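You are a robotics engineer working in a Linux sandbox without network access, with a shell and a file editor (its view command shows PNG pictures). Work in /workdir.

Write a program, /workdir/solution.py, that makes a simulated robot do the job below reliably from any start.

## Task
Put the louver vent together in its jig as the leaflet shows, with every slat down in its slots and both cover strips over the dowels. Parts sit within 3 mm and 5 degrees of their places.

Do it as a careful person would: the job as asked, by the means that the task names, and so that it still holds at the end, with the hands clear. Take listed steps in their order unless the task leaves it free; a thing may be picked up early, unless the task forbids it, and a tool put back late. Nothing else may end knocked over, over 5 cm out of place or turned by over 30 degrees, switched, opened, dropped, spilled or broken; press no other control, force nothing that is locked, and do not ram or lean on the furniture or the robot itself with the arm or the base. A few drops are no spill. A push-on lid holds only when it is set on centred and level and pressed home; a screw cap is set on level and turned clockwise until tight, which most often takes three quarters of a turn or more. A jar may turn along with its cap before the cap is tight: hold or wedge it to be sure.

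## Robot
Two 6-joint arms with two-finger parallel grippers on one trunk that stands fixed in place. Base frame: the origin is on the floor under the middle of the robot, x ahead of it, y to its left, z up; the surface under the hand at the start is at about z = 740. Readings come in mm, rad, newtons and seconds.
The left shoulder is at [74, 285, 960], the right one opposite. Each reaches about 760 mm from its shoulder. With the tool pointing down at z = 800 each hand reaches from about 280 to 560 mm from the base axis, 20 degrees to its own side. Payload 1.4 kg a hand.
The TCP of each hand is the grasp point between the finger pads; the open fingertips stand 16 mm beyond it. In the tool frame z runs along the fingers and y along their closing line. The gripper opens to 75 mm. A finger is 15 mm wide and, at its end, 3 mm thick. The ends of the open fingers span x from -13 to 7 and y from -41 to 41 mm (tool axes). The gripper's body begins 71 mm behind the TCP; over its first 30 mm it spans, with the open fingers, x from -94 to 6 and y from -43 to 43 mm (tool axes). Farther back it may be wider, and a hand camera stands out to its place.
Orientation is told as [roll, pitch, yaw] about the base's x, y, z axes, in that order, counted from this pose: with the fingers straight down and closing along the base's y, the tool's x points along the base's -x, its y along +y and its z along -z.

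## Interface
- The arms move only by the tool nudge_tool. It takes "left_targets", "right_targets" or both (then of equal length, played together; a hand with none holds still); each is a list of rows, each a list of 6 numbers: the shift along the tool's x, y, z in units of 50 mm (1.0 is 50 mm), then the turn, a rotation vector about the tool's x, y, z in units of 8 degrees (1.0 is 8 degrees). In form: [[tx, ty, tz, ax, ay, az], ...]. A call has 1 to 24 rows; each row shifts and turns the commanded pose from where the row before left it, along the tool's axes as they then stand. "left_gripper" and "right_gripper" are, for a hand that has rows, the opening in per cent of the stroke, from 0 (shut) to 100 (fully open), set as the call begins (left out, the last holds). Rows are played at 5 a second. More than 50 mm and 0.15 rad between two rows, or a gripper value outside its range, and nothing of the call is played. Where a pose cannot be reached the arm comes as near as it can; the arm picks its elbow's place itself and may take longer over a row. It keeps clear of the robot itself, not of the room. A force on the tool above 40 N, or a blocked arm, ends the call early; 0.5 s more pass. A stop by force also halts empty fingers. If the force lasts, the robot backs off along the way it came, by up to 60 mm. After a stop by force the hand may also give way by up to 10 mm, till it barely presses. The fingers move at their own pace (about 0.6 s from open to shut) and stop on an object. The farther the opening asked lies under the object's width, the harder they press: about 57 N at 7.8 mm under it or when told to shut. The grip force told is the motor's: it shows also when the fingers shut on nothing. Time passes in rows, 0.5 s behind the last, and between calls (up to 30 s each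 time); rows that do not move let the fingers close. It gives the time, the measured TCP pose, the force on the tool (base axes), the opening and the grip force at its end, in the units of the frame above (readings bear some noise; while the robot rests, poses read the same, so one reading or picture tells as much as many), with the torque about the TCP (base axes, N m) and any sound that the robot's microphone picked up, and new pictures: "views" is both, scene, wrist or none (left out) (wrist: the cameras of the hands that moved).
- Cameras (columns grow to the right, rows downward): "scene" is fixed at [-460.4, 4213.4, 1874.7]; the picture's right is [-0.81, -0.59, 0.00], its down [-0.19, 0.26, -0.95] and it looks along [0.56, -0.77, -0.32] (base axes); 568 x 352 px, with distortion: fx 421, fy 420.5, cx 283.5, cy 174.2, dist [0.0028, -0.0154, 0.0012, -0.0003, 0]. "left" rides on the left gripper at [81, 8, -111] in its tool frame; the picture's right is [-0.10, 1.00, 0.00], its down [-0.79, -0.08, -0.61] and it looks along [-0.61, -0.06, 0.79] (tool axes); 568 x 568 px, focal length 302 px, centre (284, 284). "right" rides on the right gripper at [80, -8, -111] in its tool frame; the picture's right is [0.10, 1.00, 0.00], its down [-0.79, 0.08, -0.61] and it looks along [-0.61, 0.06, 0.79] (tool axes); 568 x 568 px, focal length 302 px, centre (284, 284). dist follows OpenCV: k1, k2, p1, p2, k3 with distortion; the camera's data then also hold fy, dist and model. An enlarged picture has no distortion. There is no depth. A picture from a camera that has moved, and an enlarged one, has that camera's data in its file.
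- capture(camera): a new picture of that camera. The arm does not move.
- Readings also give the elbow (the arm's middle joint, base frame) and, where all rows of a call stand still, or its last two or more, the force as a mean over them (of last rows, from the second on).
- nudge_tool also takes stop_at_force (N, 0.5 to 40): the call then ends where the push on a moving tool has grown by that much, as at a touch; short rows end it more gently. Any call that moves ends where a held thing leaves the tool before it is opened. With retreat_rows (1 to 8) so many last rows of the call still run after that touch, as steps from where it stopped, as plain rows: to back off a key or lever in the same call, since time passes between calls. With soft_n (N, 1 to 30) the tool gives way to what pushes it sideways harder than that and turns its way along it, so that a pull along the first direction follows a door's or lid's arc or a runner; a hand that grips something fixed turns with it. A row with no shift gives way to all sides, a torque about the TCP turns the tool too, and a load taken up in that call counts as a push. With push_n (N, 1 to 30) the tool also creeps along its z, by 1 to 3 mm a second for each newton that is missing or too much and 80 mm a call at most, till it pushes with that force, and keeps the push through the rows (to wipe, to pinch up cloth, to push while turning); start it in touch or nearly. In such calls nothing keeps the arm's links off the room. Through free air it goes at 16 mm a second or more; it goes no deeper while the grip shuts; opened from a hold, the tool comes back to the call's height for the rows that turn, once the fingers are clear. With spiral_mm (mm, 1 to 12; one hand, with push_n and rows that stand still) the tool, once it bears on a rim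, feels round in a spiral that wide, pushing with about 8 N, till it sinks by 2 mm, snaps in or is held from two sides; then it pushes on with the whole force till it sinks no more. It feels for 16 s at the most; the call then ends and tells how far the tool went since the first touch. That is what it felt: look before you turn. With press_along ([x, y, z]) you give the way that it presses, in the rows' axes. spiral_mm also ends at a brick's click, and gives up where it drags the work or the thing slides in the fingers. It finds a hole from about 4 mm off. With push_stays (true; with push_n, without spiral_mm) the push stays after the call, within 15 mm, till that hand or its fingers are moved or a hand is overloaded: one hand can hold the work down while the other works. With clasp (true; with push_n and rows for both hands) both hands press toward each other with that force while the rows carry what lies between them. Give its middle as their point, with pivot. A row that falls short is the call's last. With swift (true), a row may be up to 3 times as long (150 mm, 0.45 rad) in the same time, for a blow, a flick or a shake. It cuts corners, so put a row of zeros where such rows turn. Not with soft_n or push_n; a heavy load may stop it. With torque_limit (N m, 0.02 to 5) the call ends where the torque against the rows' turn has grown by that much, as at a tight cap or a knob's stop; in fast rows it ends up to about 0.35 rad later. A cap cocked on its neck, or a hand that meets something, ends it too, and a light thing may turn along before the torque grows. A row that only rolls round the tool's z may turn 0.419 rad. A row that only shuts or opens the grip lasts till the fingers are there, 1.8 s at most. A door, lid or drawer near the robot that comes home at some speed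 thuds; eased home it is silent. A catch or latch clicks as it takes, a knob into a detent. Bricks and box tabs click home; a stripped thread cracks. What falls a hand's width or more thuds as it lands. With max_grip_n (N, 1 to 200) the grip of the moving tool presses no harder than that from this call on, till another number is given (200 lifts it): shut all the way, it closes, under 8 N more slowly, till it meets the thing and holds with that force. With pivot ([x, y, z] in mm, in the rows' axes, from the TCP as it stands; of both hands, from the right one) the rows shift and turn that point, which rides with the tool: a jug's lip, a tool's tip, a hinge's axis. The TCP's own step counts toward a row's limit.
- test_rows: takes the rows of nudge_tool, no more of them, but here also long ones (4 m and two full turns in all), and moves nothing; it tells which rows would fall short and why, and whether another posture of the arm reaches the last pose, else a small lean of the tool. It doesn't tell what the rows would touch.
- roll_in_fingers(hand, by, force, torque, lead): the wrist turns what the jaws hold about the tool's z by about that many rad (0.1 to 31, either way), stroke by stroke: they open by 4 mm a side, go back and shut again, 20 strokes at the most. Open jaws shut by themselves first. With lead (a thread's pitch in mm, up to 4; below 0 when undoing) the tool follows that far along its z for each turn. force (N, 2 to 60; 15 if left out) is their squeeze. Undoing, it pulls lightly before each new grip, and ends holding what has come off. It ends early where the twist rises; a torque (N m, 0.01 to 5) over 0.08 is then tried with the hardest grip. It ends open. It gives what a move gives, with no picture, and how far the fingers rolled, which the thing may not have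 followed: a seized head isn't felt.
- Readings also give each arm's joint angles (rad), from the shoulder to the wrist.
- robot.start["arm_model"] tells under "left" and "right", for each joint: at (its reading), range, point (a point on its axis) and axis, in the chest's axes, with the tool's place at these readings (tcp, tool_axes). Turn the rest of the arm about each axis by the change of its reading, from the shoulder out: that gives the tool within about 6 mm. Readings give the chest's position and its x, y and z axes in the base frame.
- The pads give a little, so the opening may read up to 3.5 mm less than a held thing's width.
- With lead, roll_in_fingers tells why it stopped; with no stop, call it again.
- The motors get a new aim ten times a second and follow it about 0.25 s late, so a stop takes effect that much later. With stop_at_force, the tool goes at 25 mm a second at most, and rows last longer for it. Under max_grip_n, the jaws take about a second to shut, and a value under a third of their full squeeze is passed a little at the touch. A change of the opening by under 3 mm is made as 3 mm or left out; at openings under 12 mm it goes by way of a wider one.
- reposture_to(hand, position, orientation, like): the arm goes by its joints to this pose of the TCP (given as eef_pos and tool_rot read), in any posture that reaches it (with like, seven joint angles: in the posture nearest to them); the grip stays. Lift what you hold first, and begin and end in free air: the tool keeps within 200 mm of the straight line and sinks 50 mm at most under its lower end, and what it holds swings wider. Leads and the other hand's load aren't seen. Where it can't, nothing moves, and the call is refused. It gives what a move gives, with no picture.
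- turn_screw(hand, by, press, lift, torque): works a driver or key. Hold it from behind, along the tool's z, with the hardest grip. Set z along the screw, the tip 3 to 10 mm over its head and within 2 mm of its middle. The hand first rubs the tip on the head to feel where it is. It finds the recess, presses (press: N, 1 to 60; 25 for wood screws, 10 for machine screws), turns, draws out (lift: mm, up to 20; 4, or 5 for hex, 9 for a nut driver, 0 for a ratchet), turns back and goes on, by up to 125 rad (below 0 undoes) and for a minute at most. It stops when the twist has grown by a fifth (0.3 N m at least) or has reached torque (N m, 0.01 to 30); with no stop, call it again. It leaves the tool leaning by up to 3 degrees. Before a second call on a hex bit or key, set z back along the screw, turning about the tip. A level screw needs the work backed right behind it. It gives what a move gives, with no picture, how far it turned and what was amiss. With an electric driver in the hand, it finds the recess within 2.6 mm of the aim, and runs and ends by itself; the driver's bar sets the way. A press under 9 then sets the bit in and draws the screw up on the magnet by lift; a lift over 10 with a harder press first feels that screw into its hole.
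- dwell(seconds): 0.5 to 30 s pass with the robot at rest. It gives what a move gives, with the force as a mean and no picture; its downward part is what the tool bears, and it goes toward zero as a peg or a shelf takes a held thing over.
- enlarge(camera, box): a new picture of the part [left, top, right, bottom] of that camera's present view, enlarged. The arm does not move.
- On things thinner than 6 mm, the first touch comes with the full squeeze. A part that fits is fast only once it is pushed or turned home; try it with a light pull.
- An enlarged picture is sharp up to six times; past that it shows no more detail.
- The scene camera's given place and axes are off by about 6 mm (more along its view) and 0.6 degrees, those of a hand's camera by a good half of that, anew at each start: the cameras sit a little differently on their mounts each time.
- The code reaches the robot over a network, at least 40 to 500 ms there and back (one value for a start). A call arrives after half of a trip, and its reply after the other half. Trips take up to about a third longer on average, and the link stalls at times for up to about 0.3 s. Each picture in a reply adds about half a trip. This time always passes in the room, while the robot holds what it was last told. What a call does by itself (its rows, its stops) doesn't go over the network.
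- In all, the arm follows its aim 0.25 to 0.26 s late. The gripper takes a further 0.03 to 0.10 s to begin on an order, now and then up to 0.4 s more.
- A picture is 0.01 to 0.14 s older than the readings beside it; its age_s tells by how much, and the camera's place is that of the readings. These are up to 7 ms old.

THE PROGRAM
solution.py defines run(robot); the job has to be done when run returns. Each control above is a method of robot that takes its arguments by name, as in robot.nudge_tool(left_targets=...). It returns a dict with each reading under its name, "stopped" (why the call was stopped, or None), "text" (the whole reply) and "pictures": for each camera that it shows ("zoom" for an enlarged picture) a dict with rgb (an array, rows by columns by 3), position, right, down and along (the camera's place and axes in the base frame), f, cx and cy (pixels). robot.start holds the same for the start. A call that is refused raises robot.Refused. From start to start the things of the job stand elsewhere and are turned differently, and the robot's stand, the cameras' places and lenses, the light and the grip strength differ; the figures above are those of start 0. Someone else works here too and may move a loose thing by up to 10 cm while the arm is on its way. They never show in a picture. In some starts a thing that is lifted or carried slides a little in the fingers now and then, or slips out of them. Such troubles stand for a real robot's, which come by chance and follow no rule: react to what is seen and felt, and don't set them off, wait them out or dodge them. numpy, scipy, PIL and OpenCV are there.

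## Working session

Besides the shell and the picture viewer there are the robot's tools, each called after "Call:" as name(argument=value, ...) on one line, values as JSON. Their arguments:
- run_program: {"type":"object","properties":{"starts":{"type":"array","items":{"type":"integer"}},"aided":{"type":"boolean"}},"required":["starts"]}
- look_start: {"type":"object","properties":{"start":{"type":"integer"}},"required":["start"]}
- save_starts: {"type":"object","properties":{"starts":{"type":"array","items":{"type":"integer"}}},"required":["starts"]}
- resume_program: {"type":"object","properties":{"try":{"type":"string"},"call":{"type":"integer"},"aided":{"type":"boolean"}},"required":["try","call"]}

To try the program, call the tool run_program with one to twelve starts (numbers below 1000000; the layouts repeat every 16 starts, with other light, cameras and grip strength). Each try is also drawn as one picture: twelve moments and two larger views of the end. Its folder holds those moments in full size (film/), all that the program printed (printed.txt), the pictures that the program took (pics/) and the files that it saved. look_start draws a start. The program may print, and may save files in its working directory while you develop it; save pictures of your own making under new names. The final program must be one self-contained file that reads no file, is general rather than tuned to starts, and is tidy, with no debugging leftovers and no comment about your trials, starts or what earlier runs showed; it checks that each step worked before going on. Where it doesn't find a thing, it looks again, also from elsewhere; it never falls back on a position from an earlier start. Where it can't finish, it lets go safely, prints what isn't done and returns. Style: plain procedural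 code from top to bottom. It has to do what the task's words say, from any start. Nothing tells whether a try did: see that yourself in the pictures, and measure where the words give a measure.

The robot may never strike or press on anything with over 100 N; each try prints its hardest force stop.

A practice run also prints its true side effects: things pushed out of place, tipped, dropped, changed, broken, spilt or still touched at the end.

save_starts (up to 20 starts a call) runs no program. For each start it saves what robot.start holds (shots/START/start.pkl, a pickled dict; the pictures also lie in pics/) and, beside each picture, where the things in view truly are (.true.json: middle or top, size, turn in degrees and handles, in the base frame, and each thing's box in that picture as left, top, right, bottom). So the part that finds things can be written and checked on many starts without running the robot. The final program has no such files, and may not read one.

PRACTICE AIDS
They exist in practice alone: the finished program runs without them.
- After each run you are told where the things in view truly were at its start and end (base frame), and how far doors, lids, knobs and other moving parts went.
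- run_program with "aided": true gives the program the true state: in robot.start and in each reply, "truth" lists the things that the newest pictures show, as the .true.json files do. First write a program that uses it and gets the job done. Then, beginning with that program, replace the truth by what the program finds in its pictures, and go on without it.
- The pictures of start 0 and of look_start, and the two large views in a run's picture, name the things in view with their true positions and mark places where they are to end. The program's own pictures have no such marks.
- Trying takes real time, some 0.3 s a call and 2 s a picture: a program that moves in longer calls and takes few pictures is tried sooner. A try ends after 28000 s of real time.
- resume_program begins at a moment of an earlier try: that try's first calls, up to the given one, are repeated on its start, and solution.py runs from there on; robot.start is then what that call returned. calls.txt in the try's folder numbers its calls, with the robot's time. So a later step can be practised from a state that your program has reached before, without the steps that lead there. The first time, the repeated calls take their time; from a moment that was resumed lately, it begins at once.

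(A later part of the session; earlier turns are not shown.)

```bash
cd /workdir && cat src/h_job.py
```

```text
# ---------------------------------------------------------------- taking and placing
# The way into each seat, in the seat's frame: rows of x, then y and z of the end that goes in first
# and y and z of the other end. Each part feels along what it meets, so the rows overshoot a little.

STILE_WAY = (168, [(4, -4, 32, -4, 32), (4, -4, 18, -4, 28), (4, -4, 7, -4, 18), (-3.5, -4, 7, -4, 18),
                   (-3.5, -4, 6.5, -4, 6.5), (0, 3.5, 6, 3.5, 6), (0, 1.5, 0, 1.5, 0)])
WAY_IN = {
    'near stile': STILE_WAY, 'far stile': STILE_WAY,
    'rail': (82, [(3.5, 4, 45, 4, 45), (3.5, 4, 26, 4, 33), (3.5, 4, 14.5, 4, 23), (-3.5, 4, 14.5, 4, 23),
                  (-3.5, 4, 14, 4, 14), (0, -3.5, 14, -3.5, 14), (0, -1, 0, -1, 0)]),
    'dowel': (100, [(0, 0, 55, 0, 55), (0, 0, 42, 0, 42), (0, 0, 35, 0, 35)]),
    'slat': (87, [(3.5, 14, 58, 14, 58), (3.5, 5, 45, 5, 56), (3.5, -1.4, 37, 3, 48), (-3, -1.5, 36, 3, 47),
                  (-3, -1.5, 35, 3, 42.5), (-3, -1.5, 34, -1.5, 36), (0, -0.5, 26, -0.5, 26), (0, 0, 0, 0, 0)]),
    'strip': (149, [(0, 0, 36, 0, 36), (0, 0, 26, 0, 26), (0, 0, 14, 0, 14), (0, 0, 0, 0, 0)])}


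def way_in(kind, lift, mirrored):
    half, rows = WAY_IN[kind]
    x, y1, z1, y2, z2 = np.array(rows, float).T
    z1, z2, sign = np.maximum(z1 - lift, 0), np.maximum(z2 - lift, 0), -1 if mirrored else 1
    slope = sign * np.degrees(0.5 / half)
    return shift(sign * x, (y1 + y2) / 2, (z1 + z2) / 2) @ spin(0, slope * (z1 - z2), slope * (y2 - y1))


def borne_out(tally, least=0.42):
    return support(tally) > least and tally[1, 0] + 1.5 > 0.8 * least * tally[1, 1]


def merit(tally):
    """Like credit, but ends that are out of sight tell nothing against a fit."""
    return 0 if tally is None else credit(tally + [[0, 0], [1.5, 0]])


def refit(name, views, trials, about=np.eye(4), loose=None):
    """Fit a thing anew from each start and doubt, both told in the frame about. Gives the best tally borne out."""
    saved, before, best = snapshot(), marks(name, NODE[name]['T']), (0, None, None)
    for k, (start, doubt) in enumerate(trials):
        for order in (views, views[::-1])[:len(views) if k else 1]:
            NODE[name]['T'] = NODE[name]['T'] @ about @ start @ inv(about)
            loosen(loose or name, doubt, about)
            tallies = [measure_all(view, [name])[name] for view in order]
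            tally, agreed = sum(tallies), all(met + 2 > 0.36 * sought for (met, sought), _ in tallies)
            moved = np.linalg.norm(marks(name, NODE[name]['T']) - before, axis=1).mean()
            score = merit(tally) - 0.02 * min(k, 4) - 0.012 * min(moved, 8) / len(views)
            shown = (tally[0, 0] > 9 or moved < 5) and (tally[1, 0] > 6 or moved < 26)    # a long move needs more proof
            if borne_out(tally) and agreed and shown and score > best[0]:
                best = score, snapshot(), tally
            restore(saved)
        if best[0] > 0.7:
            break
    if best[1]:
        restore(best[1])
    take_reading(views[-1]['reply'])
    return best[2]


def refit_in_hand(name, views):
    """A held part can slide on the pads, across them or along itself, and swing about them."""
    T = NODE[name]['T']
    trials = [(shift(), spread((mm, 0.1, mm), (0.2 + mm / 10, degrees, 0.2)))
              for mm, degrees in ((0.7, 0.7), (4, 4), (13, 11))]
    if NODE[name]['kind'] == 'dowel':
        trials = trials[:len(views) + 1]
    else:
        along, across = (axis * (1, 0, 1) for axis in (T[:3, 0], np.cross(T[:3, 0], (0, 1, 0))))
        trials += [(frame(across * mm), spread((6, 0.3, 6), (1.5, 7, 0.2))) for mm in (16, -16)]
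        for step in (1, -1, 2, -2, 3, -3):
            trials.append((frame(along * 28 * step), trials[2][1]))
            trials.append((spin(y=22 * step), spread((8, 0.3, 8), (1.5, 10, 0.2))))
    return refit(name, views, trials, inv(T) @ PADS)


def views_on(hand, name, points=()):
    """This hand's view as it stands, enlarged too if the part is small in it; its neighbours are fitted."""
    views = [take_view(hand)]
    neighbours(name, views[0])
    for view in close_view(views[0], np.vstack([marks(name), *points])):
        neighbours(name, view)
        views = [view]
    return views


def lose(name):
    set_node(name, 'jig', inv(pose('jig')) @ pose(name), spread(1, 0.5))
    NODE[name]['known'] = False


def forget(name):
    """Take a thing as lost. A slat or dowel in its holder is at first taken to have been moved with that."""
    holder = NODE[name]['parent']
    if holder in ('comb', 'block') and JOB['missed'].count(name) < 2:
        NODE[holder]['known'] = False
        JOB['missed'].append(name)
    else:
        JOB['in_vain'].append(pose(name)[:3, 3])
        lose(name)


def let_go(hand, width):
    """Open the fingers; the part is then taken to be where they held it."""
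    name = ARM[hand]['holds']
    set_node(name, 'jig', inv(pose('jig')) @ pose(name), spread(1, 0.5))
    ARM[hand]['holds'] = None
    set_grip(hand, max(width, 13))


def still_there(hand, name):
    """Look whether a part lies where it lay. A bar's end has to be seen, if need be from elsewhere."""
    holder, views = NODE[name]['parent'], views_on(hand, name)
    if holder in HANDS:
        return refit_in_hand(name, views) is not None
    trials, loose = [(shift(), spread(0.7, 0.3)), (shift(), spread(3, 1.5))], name if holder == 'jig' else holder
    tally = refit(name, views, trials, loose=loose)
    if tally is None or tally[1, 1] < 4:
        go(hand, choose_view(hand, [marks(name)], [pose(name)[:3, 0]], [pose(hand + ' camera')[:3, 3]]))
        tally = refit(name, views_on(hand, name), trials, loose=loose)
    if tally is None:
        forget(name)
    return tally is not None


def take(leg):
    """Look at the part from just over it, grip it and lift it."""
    hand, name = leg['hand'], leg['name']
    holder, kind = NODE[name]['parent'], NODE[name]['kind']
    aloft, way = holder in HANDS, way_out(name)

    def tool(mm):
        return within_reach(hand, back_off(pose(name) @ leg['approach'], mm, way))

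    go(hand, tool(70), leg['opening'])
    if not still_there(hand, name):
        raise Setback(f'the {name} was not where it had been')
    if gap(pose(hand), tool(70))[0] > 25:
        go(hand, tool(70))
    settle(hand, tool(30), within=1.5)
    flat = holder == 'jig' and (leg['width'] > 30 or np.ptp(marks(name)[:, 2]) < 30)
    glide(hand, [pose(name) @ leg['approach'] @ shift(z=2.5 * (flat and kind in ('slat', 'dowel')))], 5, jiggle=0.5)
    set_grip(hand, 0)
    if not -4.2 < ARM[hand]['width'] - leg['width'] < (2.5 if aloft else 8):
        set_grip(hand, leg['opening'])
        glide(hand, [back_off(pose(hand), 60, way)])
        if not aloft:
            forget(name)
        raise Setback(f'the fingers missed the {name}')
    askew = min(gap(leg['approach'], S @ leg['grasp'])[1] for S in symmetries(kind)) / 10
    set_node(name, hand, inv(leg['grasp']), spread(0.3, 0.5))
    loosen(name, spread((1.5 + askew, 0, 1.5 + askew), (0.5, 1 + askew, 0.3)), leg['grasp'] @ PADS)
    ARM[hand].update(holds=name, misses=0)
    if aloft:
        ARM[holder]['holds'] = None
        set_grip(holder, ARM[holder]['width'] + 20)
        glide(holder, [back_off(pose(holder), 55, None)])
    else:
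        start = pose(hand)
        glide(hand, [back_off(start, 28, way)], 4, jiggle=0.5)
        glide(hand, [within_reach(hand, back_off(start, 70, way))])
    if kind not in ('slat', 'dowel') and refit_in_hand(name, [take_view(hand)]) is None:
        refit_in_hand(name, [view_of(OTHER[hand], [marks(name)], [pose(name)[:3, 0], UP]), take_view(hand)])


def drag(leg):
    """Draw a part that cannot be gripped where it lies to a better place, with the shut fingertips on it."""
    hand, name = leg['hand'], leg['name']
    park(OTHER[hand])
    go(hand, back_off(pose(name) @ leg['touch'], 50), 0)
    if still_there(hand, name):
        T = pose(name) @ leg['touch']
        go(hand, back_off(T, 40))
        settle(hand, back_off(T, 18), within=1.5)
        glide(hand, [T], 3, jiggle=0.5)
        glide(hand, [T, *between(T, leg['move'] @ T, 40)], 5, push=-4 * UP)
        set_node(name, 'jig', inv(pose('jig')) @ leg['goal'], spread(1, 0.5))
        lose(name)
        glide(hand, [within_reach(hand, back_off(pose(hand), 70))])


def leave(leg):
    """Bring the held part to its stopover: hold it out to the other hand, or set it on the table."""
    hand, name = leg['hand'], leg['name']
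    T = leg['stopover'] @ leg['grasp']
    if leg['aloft']:
        go(hand, T)
        settle(hand, T)
        return
    go(hand, back_off(T, 40))
    refit_in_hand(name, [view_of(OTHER[hand], [marks(name)], [pose(name)[:3, 0], UP])])
    T = leg['stopover'] @ inv(NODE[name]['T'])
    settle(hand, back_off(T, 20))
    glide(hand, [back_off(T, -8)], 3)
    let_go(hand, leg['width'] + 18)
    glide(hand, [back_off(T, 60)])


def seated():
    return [seat['name'] for seat in JOB['seats'] if seat['name']]


def surroundings(seat):
    """Points of the jig and of the seated parts close to a seat."""
    points = np.vstack([put(pose(n), MODEL[NODE[n]['kind']]['edges'][:, :3]) for n in ['jig'] + seated()])
    local = put(inv(seat_frame(seat) @ seat['fit']), points)
    close = (np.abs(local) < MODEL[seat['kind']]['half'] + 25).all(1)
    near = np.flatnonzero(close & (points[:, 2] > TABLE + BOARD + 5))
    return points[near[::len(near) // 60 + 1]]


def both_views(hand, name, seat):
    """What the two hands see of a part at its seat, the watching hand first."""
    return views_on(OTHER[hand], name, [surroundings(seat)]) + views_on(hand, name, [surroundings(seat)])


def off_seat(name, seat, part=None):
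    """How far the two ends of a part lie from their places, in the seat's axes."""
    half = MODEL[seat['kind']]['half'][0]
    ends = triple([-half, half], 0, 0)
    have = put(inv(seat_frame(seat)) @ pose(name), ends)
    want = put(seat['fit'] if part is None else part, ends)
    return min((have - want, have[::-1] - want), key=np.linalg.norm)


def height_over(leg, seat):
    """How far a part stands over the place at which it is to be let go."""
    return off_seat(leg['name'], seat, leg['part'])[:, 2].mean()


def tool_at(leg, seat, offset):
    """The tool's pose that holds the part so far off the place at which it is to be let go."""
    return seat_frame(seat) @ offset @ leg['part'] @ inv(NODE[leg['name']]['T'])


def work_in(leg, seat, way):
    """Take a loose-fitting part along its way in, pushing while it hangs back. True if it went in."""
    hand, name, out = leg['hand'], leg['name'], seat_frame(seat)[:3, 2]

    def work_to(offsets, forces):
        glide(hand, tool_at(leg, seat, offsets), 1.5, 0.5, push=-out * forces[0])
        for newtons in (*forces[1:], None):
            behind = height_over(leg, seat) - offsets[-1][2, 3]
            if behind < 1.5 or not newtons:
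                return behind
            glide(hand, [tool_at(leg, seat, shift(z=behind - 2) @ offsets[-1])], 2.5, 0.7, 1.3, -out * newtons)

    if work_to(way[2:-1], [0, 2.5, 4.5]) > 3.5:
        return False
    weight = 2 * (seat['kind'] != 'slat')
    behind = work_to(way[-1:], weight + np.array([0, 3, 6, 10]))
    glide(hand, [tool_at(leg, seat, shift(z=behind))], 3, 0.5, push=-out * weight)
    refit_in_hand(name, both_views(hand, name, seat))
    return off_seat(name, seat, leg['part'])[:, 2].max() < (8 if seat['kind'] in ('slat', 'strip') else 4)


def drive_home(leg, seat):
    """Press a held dowel into its tight hole, harder each time. False if it stands beside the hole."""
    hand, high = leg['hand'], height_over(leg, seat)
    with contextlib.suppress(Setback):
        for count, newtons in enumerate(DOWEL_PUSHES):
            glide(hand, [tool_at(leg, seat, shift(z=high - 1 - GIVE * newtons))], 8, 0.3, 0.6, -UP * newtons)
            eased = height_over(leg, seat) + GIVE * max(JOB['reply'][hand + '_wrist_force'][2], 0) + 0.5
            glide(hand, [tool_at(leg, seat, shift(z=eased))], 10, 0.3, 0.6, -UP)
            high = height_over(leg, seat)
            if count == 1 and (high > 35.5 or np.abs(off_seat(leg['name'], seat)[:, :2]).max(1).min() > 6):
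                return False
            if high < 0.8 and newtons > 15:
                break
    return True


def release(leg, seat):
    hand, out = leg['hand'], seat_frame(seat)[:3, 2]
    let_go(hand, leg['release'])
    glide(hand, [frame(out * 25) @ pose(hand), frame(out * 35 + UP * 30) @ pose(hand)], 6)


def watch(hand, name, seat):
    """Take a hand's camera to a new place from which it sees the part and its seat."""
    axes = [pose(name)[:3, 0], seat_frame(seat)[:3, 2]]
    post = choose_view(hand, [marks(name), surroundings(seat)], axes, JOB['eyes'])
    JOB['eyes'].append((post @ NODE[hand + ' camera']['T'])[:3, 3])
    go(hand, post, 0)


def put_in(leg, seat):
    """Carry the held part over its seat, work it in while the other hand watches, and let go."""
    hand, name, kind = leg['hand'], leg['name'], seat['kind']
    way = way_in(kind, leg['part'][2, 3] if kind in ('slat', 'strip') else 0, ARM[hand]['misses'] % 2)
    go(hand, tool_at(leg, seat, way[0]))
    settle(hand, tool_at(leg, seat, way[0]), within=3)
    for least in (0.6, 0.54, 0.48):
        watch(OTHER[hand], name, seat)
        if merit(refit_in_hand(name, both_views(hand, name, seat))) > least:
            break
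    else:
        raise Setback(f'the {name} was not seen in the hand')
    tools = tool_at(leg, seat, way)
    if gap(pose(hand), tools[0])[0] > 12 or solve(hand, tools[-1])[1] < -4:
        raise Setback(f'the {name} had slid in the fingers')
    settle(hand, tools[1], 5)
    if kind == 'dowel':
        glide(hand, tools[2:], 1.5, 0.5)
    if not (drive_home(leg, seat) if kind == 'dowel' else work_in(leg, seat, way)):
        glide(hand, tools[1::-1], 3, jiggle=0.6)
        raise Setback(f'the {name} did not go in')
    release(leg, seat)


def drive_again(leg, seat):
    """Grip a dowel that stands too high in its hole afresh, and press it on."""
    hand, name = leg['hand'], leg['name']
    part = seat_frame(seat) @ shift(z=height_over(leg, seat)) @ leg['part']
    T = part @ leg['grasp']
    park(OTHER[hand])
    go(hand, back_off(T, 50), leg['release'])
    settle(hand, back_off(T, 22))
    glide(hand, [T], 3, jiggle=0.5)
    set_grip(hand, 0)
    set_node(name, hand, inv(pose(hand)) @ part, spread(0.5, 0.5))
    ARM[hand]['holds'] = name
    drive_home(leg, seat)
    release(leg, seat)


def push_home(leg, seat, newtons):
    """Press a part that stands too high down into its seat with the shut fingertips."""
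    hand, F, half = leg['hand'], seat_frame(seat), MODEL[seat['kind']]['half']
    high = off_seat(leg['name'], seat)[:, 2]
    along = np.clip((high[1] - high[0]) / 10, -0.6, 0.6) * half[0]
    R = (F @ leg['part'] @ leg['grasp'])[:3, :3]
    tip = (np.interp(R[:, 0] @ F[:3, 2], (-0.1, 0.1), (FINGER_FRONT, FINGER[0, 1])), 0, 16)
    over, down = (frame(put(F, [(along, 0, half[2] + z)])[0] - R @ tip, R) for z in (high.max() + 10, -2))
    go(hand, back_off(over, 30), 0)
    settle(hand, over, 6)
    glide(hand, [down], 1.5, jiggle=0.5)
    glide(hand, [pose(hand)], 2.5, 0.5, 1, -F[:3, 2] * newtons)
    glide(hand, [over, back_off(over, 40)], 6)


def over_seat(name, seat):
    """True if a part is in line with its seat, however high it stands."""
    beside = np.abs(off_seat(name, seat)[:, :2]).max(1)
    turned = min(gap(T, pose(name))[1] for T in seat_frame(seat) @ seat['fit'] @ symmetries(seat['kind']))
    return (beside.min() if seat['kind'] == 'dowel' else beside.max()) < 4 and turned < 15


def sits(name, seat):
    return over_seat(name, seat) and off_seat(name, seat)[:, 2].max() < 2


def see_in_seat(hand, name, seat):
    """Find a part that was let go in or over its seat. If it is not seen or seems amiss, look from elsewhere."""
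    F, tilt = seat_frame(seat), np.degrees(1 / MODEL[seat['kind']]['half'][0])
    trials = [(shift(z=z), spread((mm, mm, high), (1.4 if seat['kind'] == 'slat' else 2 * mm, tilt * high, tilt * mm)))
              for z, high, mm in ((-0.5, 0.7, 0.7), (4, 2.2, 0.8), (12, 4.5, 1.5), (26, 8, 3))]
    for mover in (None, OTHER[hand], hand):
        if mover:
            watch(mover, name, seat)
        views = views_on(OTHER[hand], name, [surroundings(seat)]) + views_on(hand, name)
        set_node(name, 'jig', inv(pose('jig')) @ F @ seat['fit'], spread(0.5, 0.2))
        if refit(name, views, trials, inv(seat['fit'])) is None:
            lose(name)
        elif mover or sits(name, seat):
            return
    search(name)


def check_seat(leg, seat):
    """Look whether a part that was let go sits in its seat, and press it home if it stands proud."""
    name, dowel = leg['name'], seat['kind'] == 'dowel'
    for newtons in (3, 7, 12, None):
        see_in_seat(leg['hand'], name, seat)
        if sits(name, seat):
            seat['name'] = name
            return
        if not over_seat(name, seat):
            raise Setback(f'the {name} lies beside its seat')
        if newtons and dowel:
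            drive_again(leg, seat)
        elif newtons:
            push_home(leg, seat, newtons)
    seat['leg'] = None
    raise (DeadEnd if dowel else Setback)(f'the {name} does not go down into its seat')


# ---------------------------------------------------------------- the job

def next_leg(spare, seat):
    """The best leg for a part that is in a hand, else for those astray, else for the outer ones in their holder."""
    held, astray = ([n for n in spare if NODE[n]['parent'] in places] for places in (HANDS, ['jig']))
    for anyhow in (False, False, True):
        legs = [plan_leg(name, seat, anyhow) for name in held or astray or sorted({spare[0], spare[-1]})]
        if any(legs):
            break
    leg = min(filter(None, legs), key=lambda leg: leg['cost'], default=None)
    if astray and not held:
        name = leg['name'] if leg else astray[0]
        if not leg or sum(np.linalg.norm(pose(name)[:3, 3] - place) < 40 for place in JOB['in_vain']) % 3 == 2:
            leg = plan_drag(name) or leg
            JOB['in_vain'].append(pose(name)[:3, 3])
        if not leg:
            lose(name)
    if not leg:
        raise Setback('no way to take it was found')
    return leg


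def notice_drops():
    """If a part has slipped out of the fingers, take it as lost and lift the hand clear of where it may lie."""
    take_reading(JOB['robot'].dwell(seconds=0.5))
    for hand in HANDS:
        name = ARM[hand]['holds']
        if name and ARM[hand]['width'] < 1.2:
            ARM[hand]['holds'] = None
            lose(name)
            low = clearance(present_balls(hand), [])
            glide(hand, [within_reach(hand, back_off(pose(hand), max(headroom() + 20 - low, 0)))])


def put_away(hand):
    """Lower what a hand holds onto a free place of the bench, level if it can, and let go."""
    name, rng, count = ARM[hand]['holds'], JOB['rng'], 30000
    outline, tilted = corners(MODEL[NODE[name]['kind']]['half']), rng.random(count) < 0.3
    parts = np.where(tilted[:, None, None], frame(R=pose(name)[:3, :3]), spin(x=90 * rng.integers(4, size=count)))
    parts = spin(z=rng.uniform(-180, 180, count)) @ parts
    parts = shift(*rng.uniform(*JOB['bench'], (count, 3)).T[:2], TABLE - put(parts, outline)[..., 2].min(1)) @ parts
    T = parts @ inv(NODE[name]['T'])
    costs = 3 * (reach_cost(hand, T, back_off(T, 60)) + tilted) + cdist(T[:, :3, 3], [pose(hand)[:3, 3]])[:, 0] / 300
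    best = np.flatnonzero((costs < np.inf) & (over_bench(put(parts, outline)).min(1) > 0) & (T[:, 2, 2] < -0.2))
    best = best[np.argsort(costs[best])[:1200]]
    arms = balls(hand, solve(hand, back_off(T[best], 15))[0], STROKE, load_of(hand))
    room = np.minimum(clearance(arms, obstacles()), 12)
    if not (room > 5).any():
        raise Setback(f'there is no place to put the {name} down')
    T = T[best[np.argmax(np.where(room > 5, room - costs[best], -np.inf))]]
    go(hand, back_off(T, 50))
    settle(hand, back_off(T, 30), within=3)
    glide(hand, [back_off(T, -4)], 4)
    let_go(hand, ARM[hand]['width'] + 18)
    glide(hand, [back_off(T, 60)])


def check_frame():
    """See again to the stiles and rails that nothing holds down yet; a mishap may have knocked them."""
    filled, JOB['shaken'] = [seat for seat in JOB['seats'] if seat['name']], False
    held = [other['title'] for seat in filled for other, _ in seat['anchors']]
    loose = [seat for seat in filled if seat['title'].endswith(('stile', 'rail')) and seat['title'] not in held]
    for seat in loose:
        seat['name'] = None
        fill(seat)


def advance(seat):
    """Take the next step toward filling a seat; once a part sits there, the seat gets its name."""
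    notice_drops()
    for hand in HANDS:
        if ARM[hand]['holds'] and ARM[hand]['misses'] > 3:
            put_away(hand)
    spare = [name for name, node in NODE.items() if node['kind'] == seat['kind'] and name not in seated()]
    lost, leg = [name for name in spare if not known(name)], seat['leg']
    empty = not any(ARM[hand]['holds'] for hand in HANDS)
    if leg and NODE[leg['name']]['parent'] == 'jig' and over_seat(leg['name'], seat):
        check_seat(leg, seat)
    elif lost and empty:
        search(lost[0] if NODE[lost[0]]['parent'] == 'jig' else NODE[lost[0]]['parent'])
    elif JOB['shaken'] and empty:
        check_frame()
    else:
        leg = next_leg(spare, seat)
        if 'touch' in leg:
            drag(leg)
        elif 'approach' in leg:
            take(leg)
        elif 'stopover' in leg:
            leave(leg)
        else:
            seat['leg'] = leg
            put_in(leg, seat)
            check_seat(leg, seat)


def fill(seat):
    """Get a part into this seat, planning afresh after each setback."""
    notes, JOB['shyness'] = dict(eyes=[], setbacks=[], missed=[], in_vain=[]), 0
    for _ in range(90):
        JOB.update(notes)
        try:
            advance(seat)
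        except Setback as setback:
            notes['setbacks'].append(setback)
            for hand in HANDS:
                ARM[hand]['misses'] += 1
                JOB['shaken'] |= bool(ARM[hand]['holds'])
        if seat['name']:
            return
        if len(notes['setbacks']) > 24:
            raise DeadEnd(notes['setbacks'][-1])
    raise DeadEnd('it took too many steps')


def withdraw(hand):
    """Put down what a hand still holds and take it clear of the work."""
    for _ in range(3):
        with contextlib.suppress(Setback):
            notice_drops()
            if ARM[hand]['holds']:
                put_away(hand)
            park(hand)
            return
    print(f'The {hand} hand could not be drawn back.')


def run(robot):
    build_models()
    start_filter(robot.start)
    JOB.update(robot=robot, seats=list_seats(), shaken=False)
    try:
        for hand in HANDS:
            measure_fingers(make_view(hand, robot.start['pictures'][hand]))
        survey()
        for seat in JOB['seats']:
            fill(seat)
    except (DeadEnd, robot.Refused) as why:
        print(f'Stopped: {why}. Not done:', ', '.join(seat['title'] for seat in JOB['seats'] if not seat['name']) + '.')
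    for hand in sorted(HANDS, key=lambda hand: not ARM[hand]['holds']):
        withdraw(hand)
```

```bash
cd /workdir && cat tools/trace.py && tail -60 runs/024_start401/trace.txt | cut -c1-200
```

```text
# development tail: wraps the program's functions, writes trace.txt, overlay pictures and a replay log
import pickle,time,os,traceback
np.set_printoptions(precision=1,suppress=True,linewidth=200)
TR=dict(f=None,n=0,calls=0,views=0,t0=time.time(),log=[],stop=globals().get('STOP_AFTER'),pics=True,quiet=0)
def note(*a):
    print(f"[{TR['calls']}]",*a,file=TR['f'],flush=True)
def _draw(v,names=None):
    im=np.clip(np.exp(v['log'])-12,0,255)[...,::-1]/255.;im=(255*im**.8).astype(np.uint8)
    im=cv2.resize(im,None,fx=1.5,fy=1.5,interpolation=cv2.INTER_CUBIC);C=pose(v['hand']+' camera');B=bodies_in_room(v['hand'])
    for n in things():
        if n in('comb','block'):continue
        e,uv,nn,J=visible_edges(v,C,NODE[n]['kind'],pose(n),B)
        for p in (uv+.5)*1.5-.5: cv2.circle(im,tuple((p*16).astype(int).tolist()),18,(255,0,255) if names and n in names else (0,255,0),-1,cv2.LINE_AA,4)
    cv2.imwrite(f"v{v['id']:03d}.jpg",im[::-1,::-1],[1,85])
def _dump(fn,x=None): pickle.dump((snapshot(),JOB['reply'],JOB['rng'],seated(),TR['calls'],TR['views'],x,JOB['bench'],[(s['name'],s['leg']) for s in JOB['seats']]),open(fn+'.pkl','wb'))
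def _wrap(name,before=None,after=None):
    f=globals()[name]
    def g(*a,**k):
        c=before(*a,**k) if before else None
        try: r=f(*a,**k)
        except Setback as e:
            if not getattr(e,'told',0): e.told=1;note('SETBACK in',name,':',e);_dump(f"sb{TR['calls']:04d}",(name,a,k))
            raise
        if after: after(r,c,*a,**k)
        return r
    globals()[name]=g
def _tell(leg):
    if 'touch' in leg: return f"DRAG {leg['name']} {leg['hand']} cost {leg['cost']:.1f} at {put(leg['touch'],[(0,0,16)])[0]} z {(pose(leg['name'])@leg['touch'])[:3,2].round(2).tolist()} by {leg['move'][:3,3]} to {leg['goal'][:3,3]}"
    G=leg['grasp'];k=NODE[leg['name']]['kind']
    o=f"{leg['name']} {leg['hand']} cost {leg['cost']:.1f} tip {put(G,[(0,0,16)])[0]} z {G[:3,2].round(2).tolist()}"
    if 'approach' in leg: o+=f" open {leg['opening']:.0f} askew {min(gap(leg['approach'],S@G)[1] for S in symmetries(k)):.0f}"
    return o+(f" stop {leg['stopover'][:3,3]} aloft {leg['aloft']}" if 'stopover' in leg else f" lift {leg['part'][2,3]:.1f} rel {leg['release']:.0f}")
def _dt(A,B): d=untwist(inv(A)@B);return np.r_[d[:3],np.degrees(d[3:])]
def _mv(r,c,*a): TR['views']+=1;r['id']=TR['views'];r['call']=TR['calls']
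_wrap('make_view',after=_mv)
_wrap('next_leg',after=lambda r,c,*s:note('LEG',_tell(r)))
def _rf(r,c,name,views,*a,**k):
    s=snapshot();t=[measure_all(v,[name])[name] for v in views];restore(s)
    note('  refit',name,r is not None,'v',[v['id'] for v in views],'moved',_dt(c,NODE[name]['T']),'tally',*[x.round().astype(int).ravel().tolist() for x in t])
    if TR['pics']:
        for v in views: take_reading(v['reply']);_draw(v,[name])
    restore(s)
_wrap('refit',lambda name,*a,**k:NODE[name]['T'],_rf)
_wrap('settle',lambda *a,**k:TR['calls'],lambda r,c,h,T,*a,**k:note('  settle',h[0],TR['calls']-c,_dt(T,pose(h))) if TR['calls']-c>2 or gap(T,pose(h))[0]>1 else 0)
_wrap('set_grip',after=lambda r,c,h,w:note(f"  grip {h[0]} {w:.0f} -> {ARM[h]['width']} {JOB['reply'][h+'_grip_force']}N"))
def _os(r,c,*a):
    if TR.get('last')!=r.round(2).tolist(): note('  off',r.ravel(),'F',JOB['reply'][NODE[a[0]]['parent']+'_wrist_force'] if NODE[a[0]]['parent'] in HANDS else '')
    TR['last']=r.round(2).tolist()
_wrap('off_seat',after=_os)
def _fd(r,c,names,views,*a,**k):
    if not names: return
    note('  find',names,r,[(n,pose(n)[:3,3].round().tolist(),round(np.degrees(np.arctan2(pose(n)[1,0],pose(n)[0,0])))) for n in names if known(n)],'v',views[0]['id'],views[-1]['id'])
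    if len(views)<5 and TR['pics']:
        s=snapshot()
        for v in views: take_reading(v['reply']);_draw(v,names)
        restore(s)
def _fb4(names,views,*a):
    if len(a)>1: _dump(f"find{TR['calls']:04d}",(names,[(v['hand'],v['call'],v['reply']) for v in views],a[0]))
_wrap('find',_fb4,_fd)
for _n in('take','leave','put_in','check_seat','go','glide','choose_view','plan_leg'): _wrap(_n)
for _n in('search','push_home','drive_again','put_away','park','drag'): _wrap(_n,lambda *a,_n=_n:note(' ',_n,[x for x in a if isinstance(x,str)]))
_wrap('find_path',lambda *a:time.process_time(),lambda r,c,h,g,w,m:note('  path',h,m,r is not None,round(time.process_time()-c,1)) if r is None or m<26 else 0)
class _Stop(BaseException): pass
def _fb(seat):
    if not seat['leg']: _dump(f"state{len(seated()):02d}")
    if TR['stop'] is not None and len(seated())>=TR['stop']: raise _Stop()
    note('RESEAT' if seat['leg'] else 'SEAT',len(seated()),seat['title'],f"t={time.time()-TR['t0']:.0f} cpu={time.process_time():.0f}")
_wrap('fill',_fb)
class _Robot:
    def __init__(s,r): s.r=r;s.start=r.start;s.file=open('log.pkl','wb');s.keep('start',{},r.start)
    def keep(s,n,k,q):
        q=dict(q)
        if q.get('pictures'): q['pictures']={c:dict(p,rgb=cv2.imencode('.png',np.asarray(p['rgb']))[1]) for c,p in q['pictures'].items() if c!='scene'}
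        pickle.dump((n,k,q),s.file);s.file.flush()
    def __getattr__(s,n):
        if n=='Refused': return s.r.Refused
        def f(**k):
            q=getattr(s.r,n)(**k);TR['calls']+=1;s.keep(n,k,q)
            if q.get('stopped'): note('  STOPPED',q['stopped'])
            for l in q['text'].split('\n'):
                if 'reach' in l or 'sound' in l or 'hear' in l: note('  TEXT',l[:200])
            return q
        return f
_run=run
if globals().get('RESUME'):
    _S=pickle.load(open(RESUME,'rb'))
    def _run(robot):
        build_models();restore(_S[0]);JOB.update(robot=robot,reply=_S[1],rng=_S[2],bench=_S[7],shyness=0,missed=[],seats=list_seats(),shaken=False);TR['views']=_S[5];take_reading(robot.start);TR['calls']=_S[4]
        for s,(n,l) in zip(JOB['seats'],_S[8] if len(_S)>8 else [(n,None) for n in _S[3]]): s.update(name=n,leg=l)
        if 'AFTER_RESUME' in globals(): AFTER_RESUME()
        for seat in JOB['seats']:
            try: seat['name'] or fill(seat)
            except DeadEnd as why: print('Not done',seat['title'],why);break
def run(robot):
    TR['f']=TR['f'] or open('trace.txt','w')
    try: _run(robot if getattr(robot,'replay',0) is True else _Robot(robot))
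    except _Stop: pass
    except Exception: note(traceback.format_exc());print(traceback.format_exc()[-300:])
    note('END',len(seated()),f"t={time.time()-TR['t0']:.0f} cpu={time.process_time():.0f} rss={__import__('resource').getrusage(0).ru_maxrss//1000}");print('seated',len(seated()))
[782]   refit rail 2 True v [151] moved [-1.  -0.1  0.2 -0.   0.2  0.2] tally [38, 42, 9, 12]
[785]   settle l 3 [-0.1  0.2  0.2 -0.  -0.3 -0.1]
[787]   grip l 0 -> 37.6 56.6N
[791]   refit rail 2 True v [152] moved [ 1.6 -0.  -0.4  0.2 -0.7  0.5] tally [32, 42, 0, 0]
[792] LEG rail 2 left cost 0.0 tip [28.5 -0.2 -1.5] z [0.2, -0.01, -0.98] lift 0.0 rel 54
[792]   park ['right']
[797]   settle l 2 [-2.3 -0.3  0.3  0.2 -0.   0. ]
[804]   refit rail 2 True v [154, 155] moved [ 2.5 -0.1 -0.3 -0.1  0.5 -0.1] tally [43, 50, 27, 34] [36, 42, 0, 0]
[806]   settle l 2 [ 0.7  0.3  0.8 -0.2 -0.  -0.2]
[808]   off [ 1.8 -0.7 16.1  1.7 -1.2 20.3] F [-0.8, 1.7, 1.9]
[809]   off [ 1.  -0.5 16.2  0.9 -0.7 20. ] F [-1.4, 1.0, 1.6]
[810]   off [ 0.7 -0.5 15.7  0.7 -1.  19.9] F [0.1, 1.8, 2.0]
[811] SETBACK in put_in : the rail 2 did not go in
[812] LEG rail 2 left cost 1.0 tip [26.  -0.1 -0.9] z [0.21, -0.0, -0.98] lift 0.0 rel 54
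[815]   settle l 2 [-0.5  0.2 -1.2 -0.2  0.   0.1]
[821]   refit rail 2 True v [157, 158] moved [ 0.3 -0.  -0.6 -0.1 -0.8 -0. ] tally [41, 46, 17, 17] [36, 42, 0, 0]
[823]   settle l 2 [ 0.3 -1.   0.6  0.1  0.1  0.2]
[825]   off [ 2.9 -1.2 15.4  2.9 -0.6 20. ] F [-1.1, 0.8, 0.2]
[826]   off [ 0.5 -1.4 16.3  0.4 -1.4 20.2] F [0.7, 0.8, 1.2]
[827]   off [ 0.7 -1.1 15.   0.7 -0.9 19.4] F [1.0, 0.7, 2.9]
[828]   off [ 0.9 -0.2 10.4  0.9 -0.6 16.4] F [0.2, 0.2, 10.1]
[829]   off [-1.2 -0.1 12.5 -1.2  0.8 15.2] F [-1.1, 0.8, 5.5]
[830]   off [-1.5  0.8 11.9 -1.5  0.1 15.3] F [0.0, 0.3, 7.2]
[831]   off [-1.9  1.2 11.8 -1.9  1.  14.8] F [-0.7, 1.1, 10.6]
[837]   refit rail 2 True v [160, 161] moved [ 1.  -0.  -1.1 -0.1 -4.2  0. ] tally [32, 36, 11, 13] [35, 41, 0, 0]
[837]   off [ 0.   0.1  3.4 -0.7  0.1 22.1] F [-1.2, -0.3, 0.2]
[838] SETBACK in put_in : the rail 2 did not go in
[839] LEG rail 2 left cost 4.0 tip [24.7 -0.  -1.4] z [0.12, -0.0, -0.99] lift 0.0 rel 54
[842]   settle l 2 [ 1.   0.1  0.3  0.  -0.  -0.1]
[848]   refit rail 2 True v [163, 164] moved [-0.6  0.  -0.4 -0.1 -0.5 -0.1] tally [66, 78, 22, 25] [34, 40, 0, 0]
[851]   settle l 3 [-0.5  0.3  0.3  0.  -0.2 -0.1]
[853]   off [ 0.7 -1.2 18.   0.7 -1.6 20.8] F [-0.3, 0.7, 0.7]
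[854]   off [ 0.3 -0.7 17.7  0.3 -1.2 20.8] F [0.3, 0.5, 0.8]
[855]   off [ 0.1 -0.4 16.1  0.  -0.9 20.4] F [-0.2, 0.6, 2.1]
[856] SETBACK in put_in : the rail 2 did not go in
[857] LEG rail 2 left cost 8.8 tip [25.3 -0.  -1.2] z [0.11, -0.0, -0.99] stop [412.2 296.1 759. ] aloft False
[861]   refit rail 2 True v [165] moved [-0.3  0.  -0.2 -0.  -0.7  0. ] tally [59, 73, 21, 26]
[865]   grip l 56 -> 55.6 0.1N
[867]   off [ 40.   68.8 -13.4  36.  112.4 -10.5] F 
[867] LEG rail 2 left cost 2.9 tip [61.   0.  -1.5] z [0.21, 0.0, -0.98] open 58 askew 0 lift 0.0 rel 54
[871]   refit rail 2 True v [167] moved [ 0.1 -1.2 -0.6  0.1  0.5  0.1] tally [31, 34, 9, 12]
[873]   settle l 2 [-0.3 -0.2 -1.1 -0.2 -0.2  0.2]
[875]   grip l 0 -> 37.6 57.2N
[879]   refit rail 2 True v [168] moved [ 1.5 -0.4 -1.7  0.4 -0.   0.7] tally [27, 36, 2, 2]
[880] LEG rail 2 left cost 0.0 tip [59.6 -0.3  0.1] z [0.21, -0.01, -0.98] lift 0.0 rel 54
[880]   park ['right']
[885]   settle l 2 [-0.6 -0.8 -1.4  0.1  0.1  0.3]
[893]   refit rail 2 True v [170, 172] moved [ 1.7 -0.2 -0.4 -0.6  0.3 -0. ] tally [58, 78, 9, 16] [30, 33, 2, 2]
[897]   off [ 0.3 -0.9 17.2  0.3 -1.5 20.6] F [-0.8, 1.5, 0.5]
[898]   off [-0.2 -0.5 18.1 -0.2 -1.  20.6] F [-0.7, 1.3, 1.0]
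[899]   off [-0.5 -0.2 17.5 -0.5 -0.9 20.9] F [-0.2, 0.4, 3.9]
[900] SETBACK in put_in : the rail 2 did not go in
[902]   put_away ['left']
[905]   settle l 2 [ 0.5 -0.6  0.6 -0.1  0.   0.2]
[907]   grip l 56 -> 55.6 0.1N
[908]   park ['left']
[909]   TEXT left hand out of reach, approached as far as the arm can: row 21 (row 21: joint 4 at its end (1 is at the shoulder); short by 9.0 mm and 0.035 rad)
[909] SETBACK in go : the arm was stopped
[910]   park ['right']
[912] END 2 t=2438 cpu=124 rss=489
```

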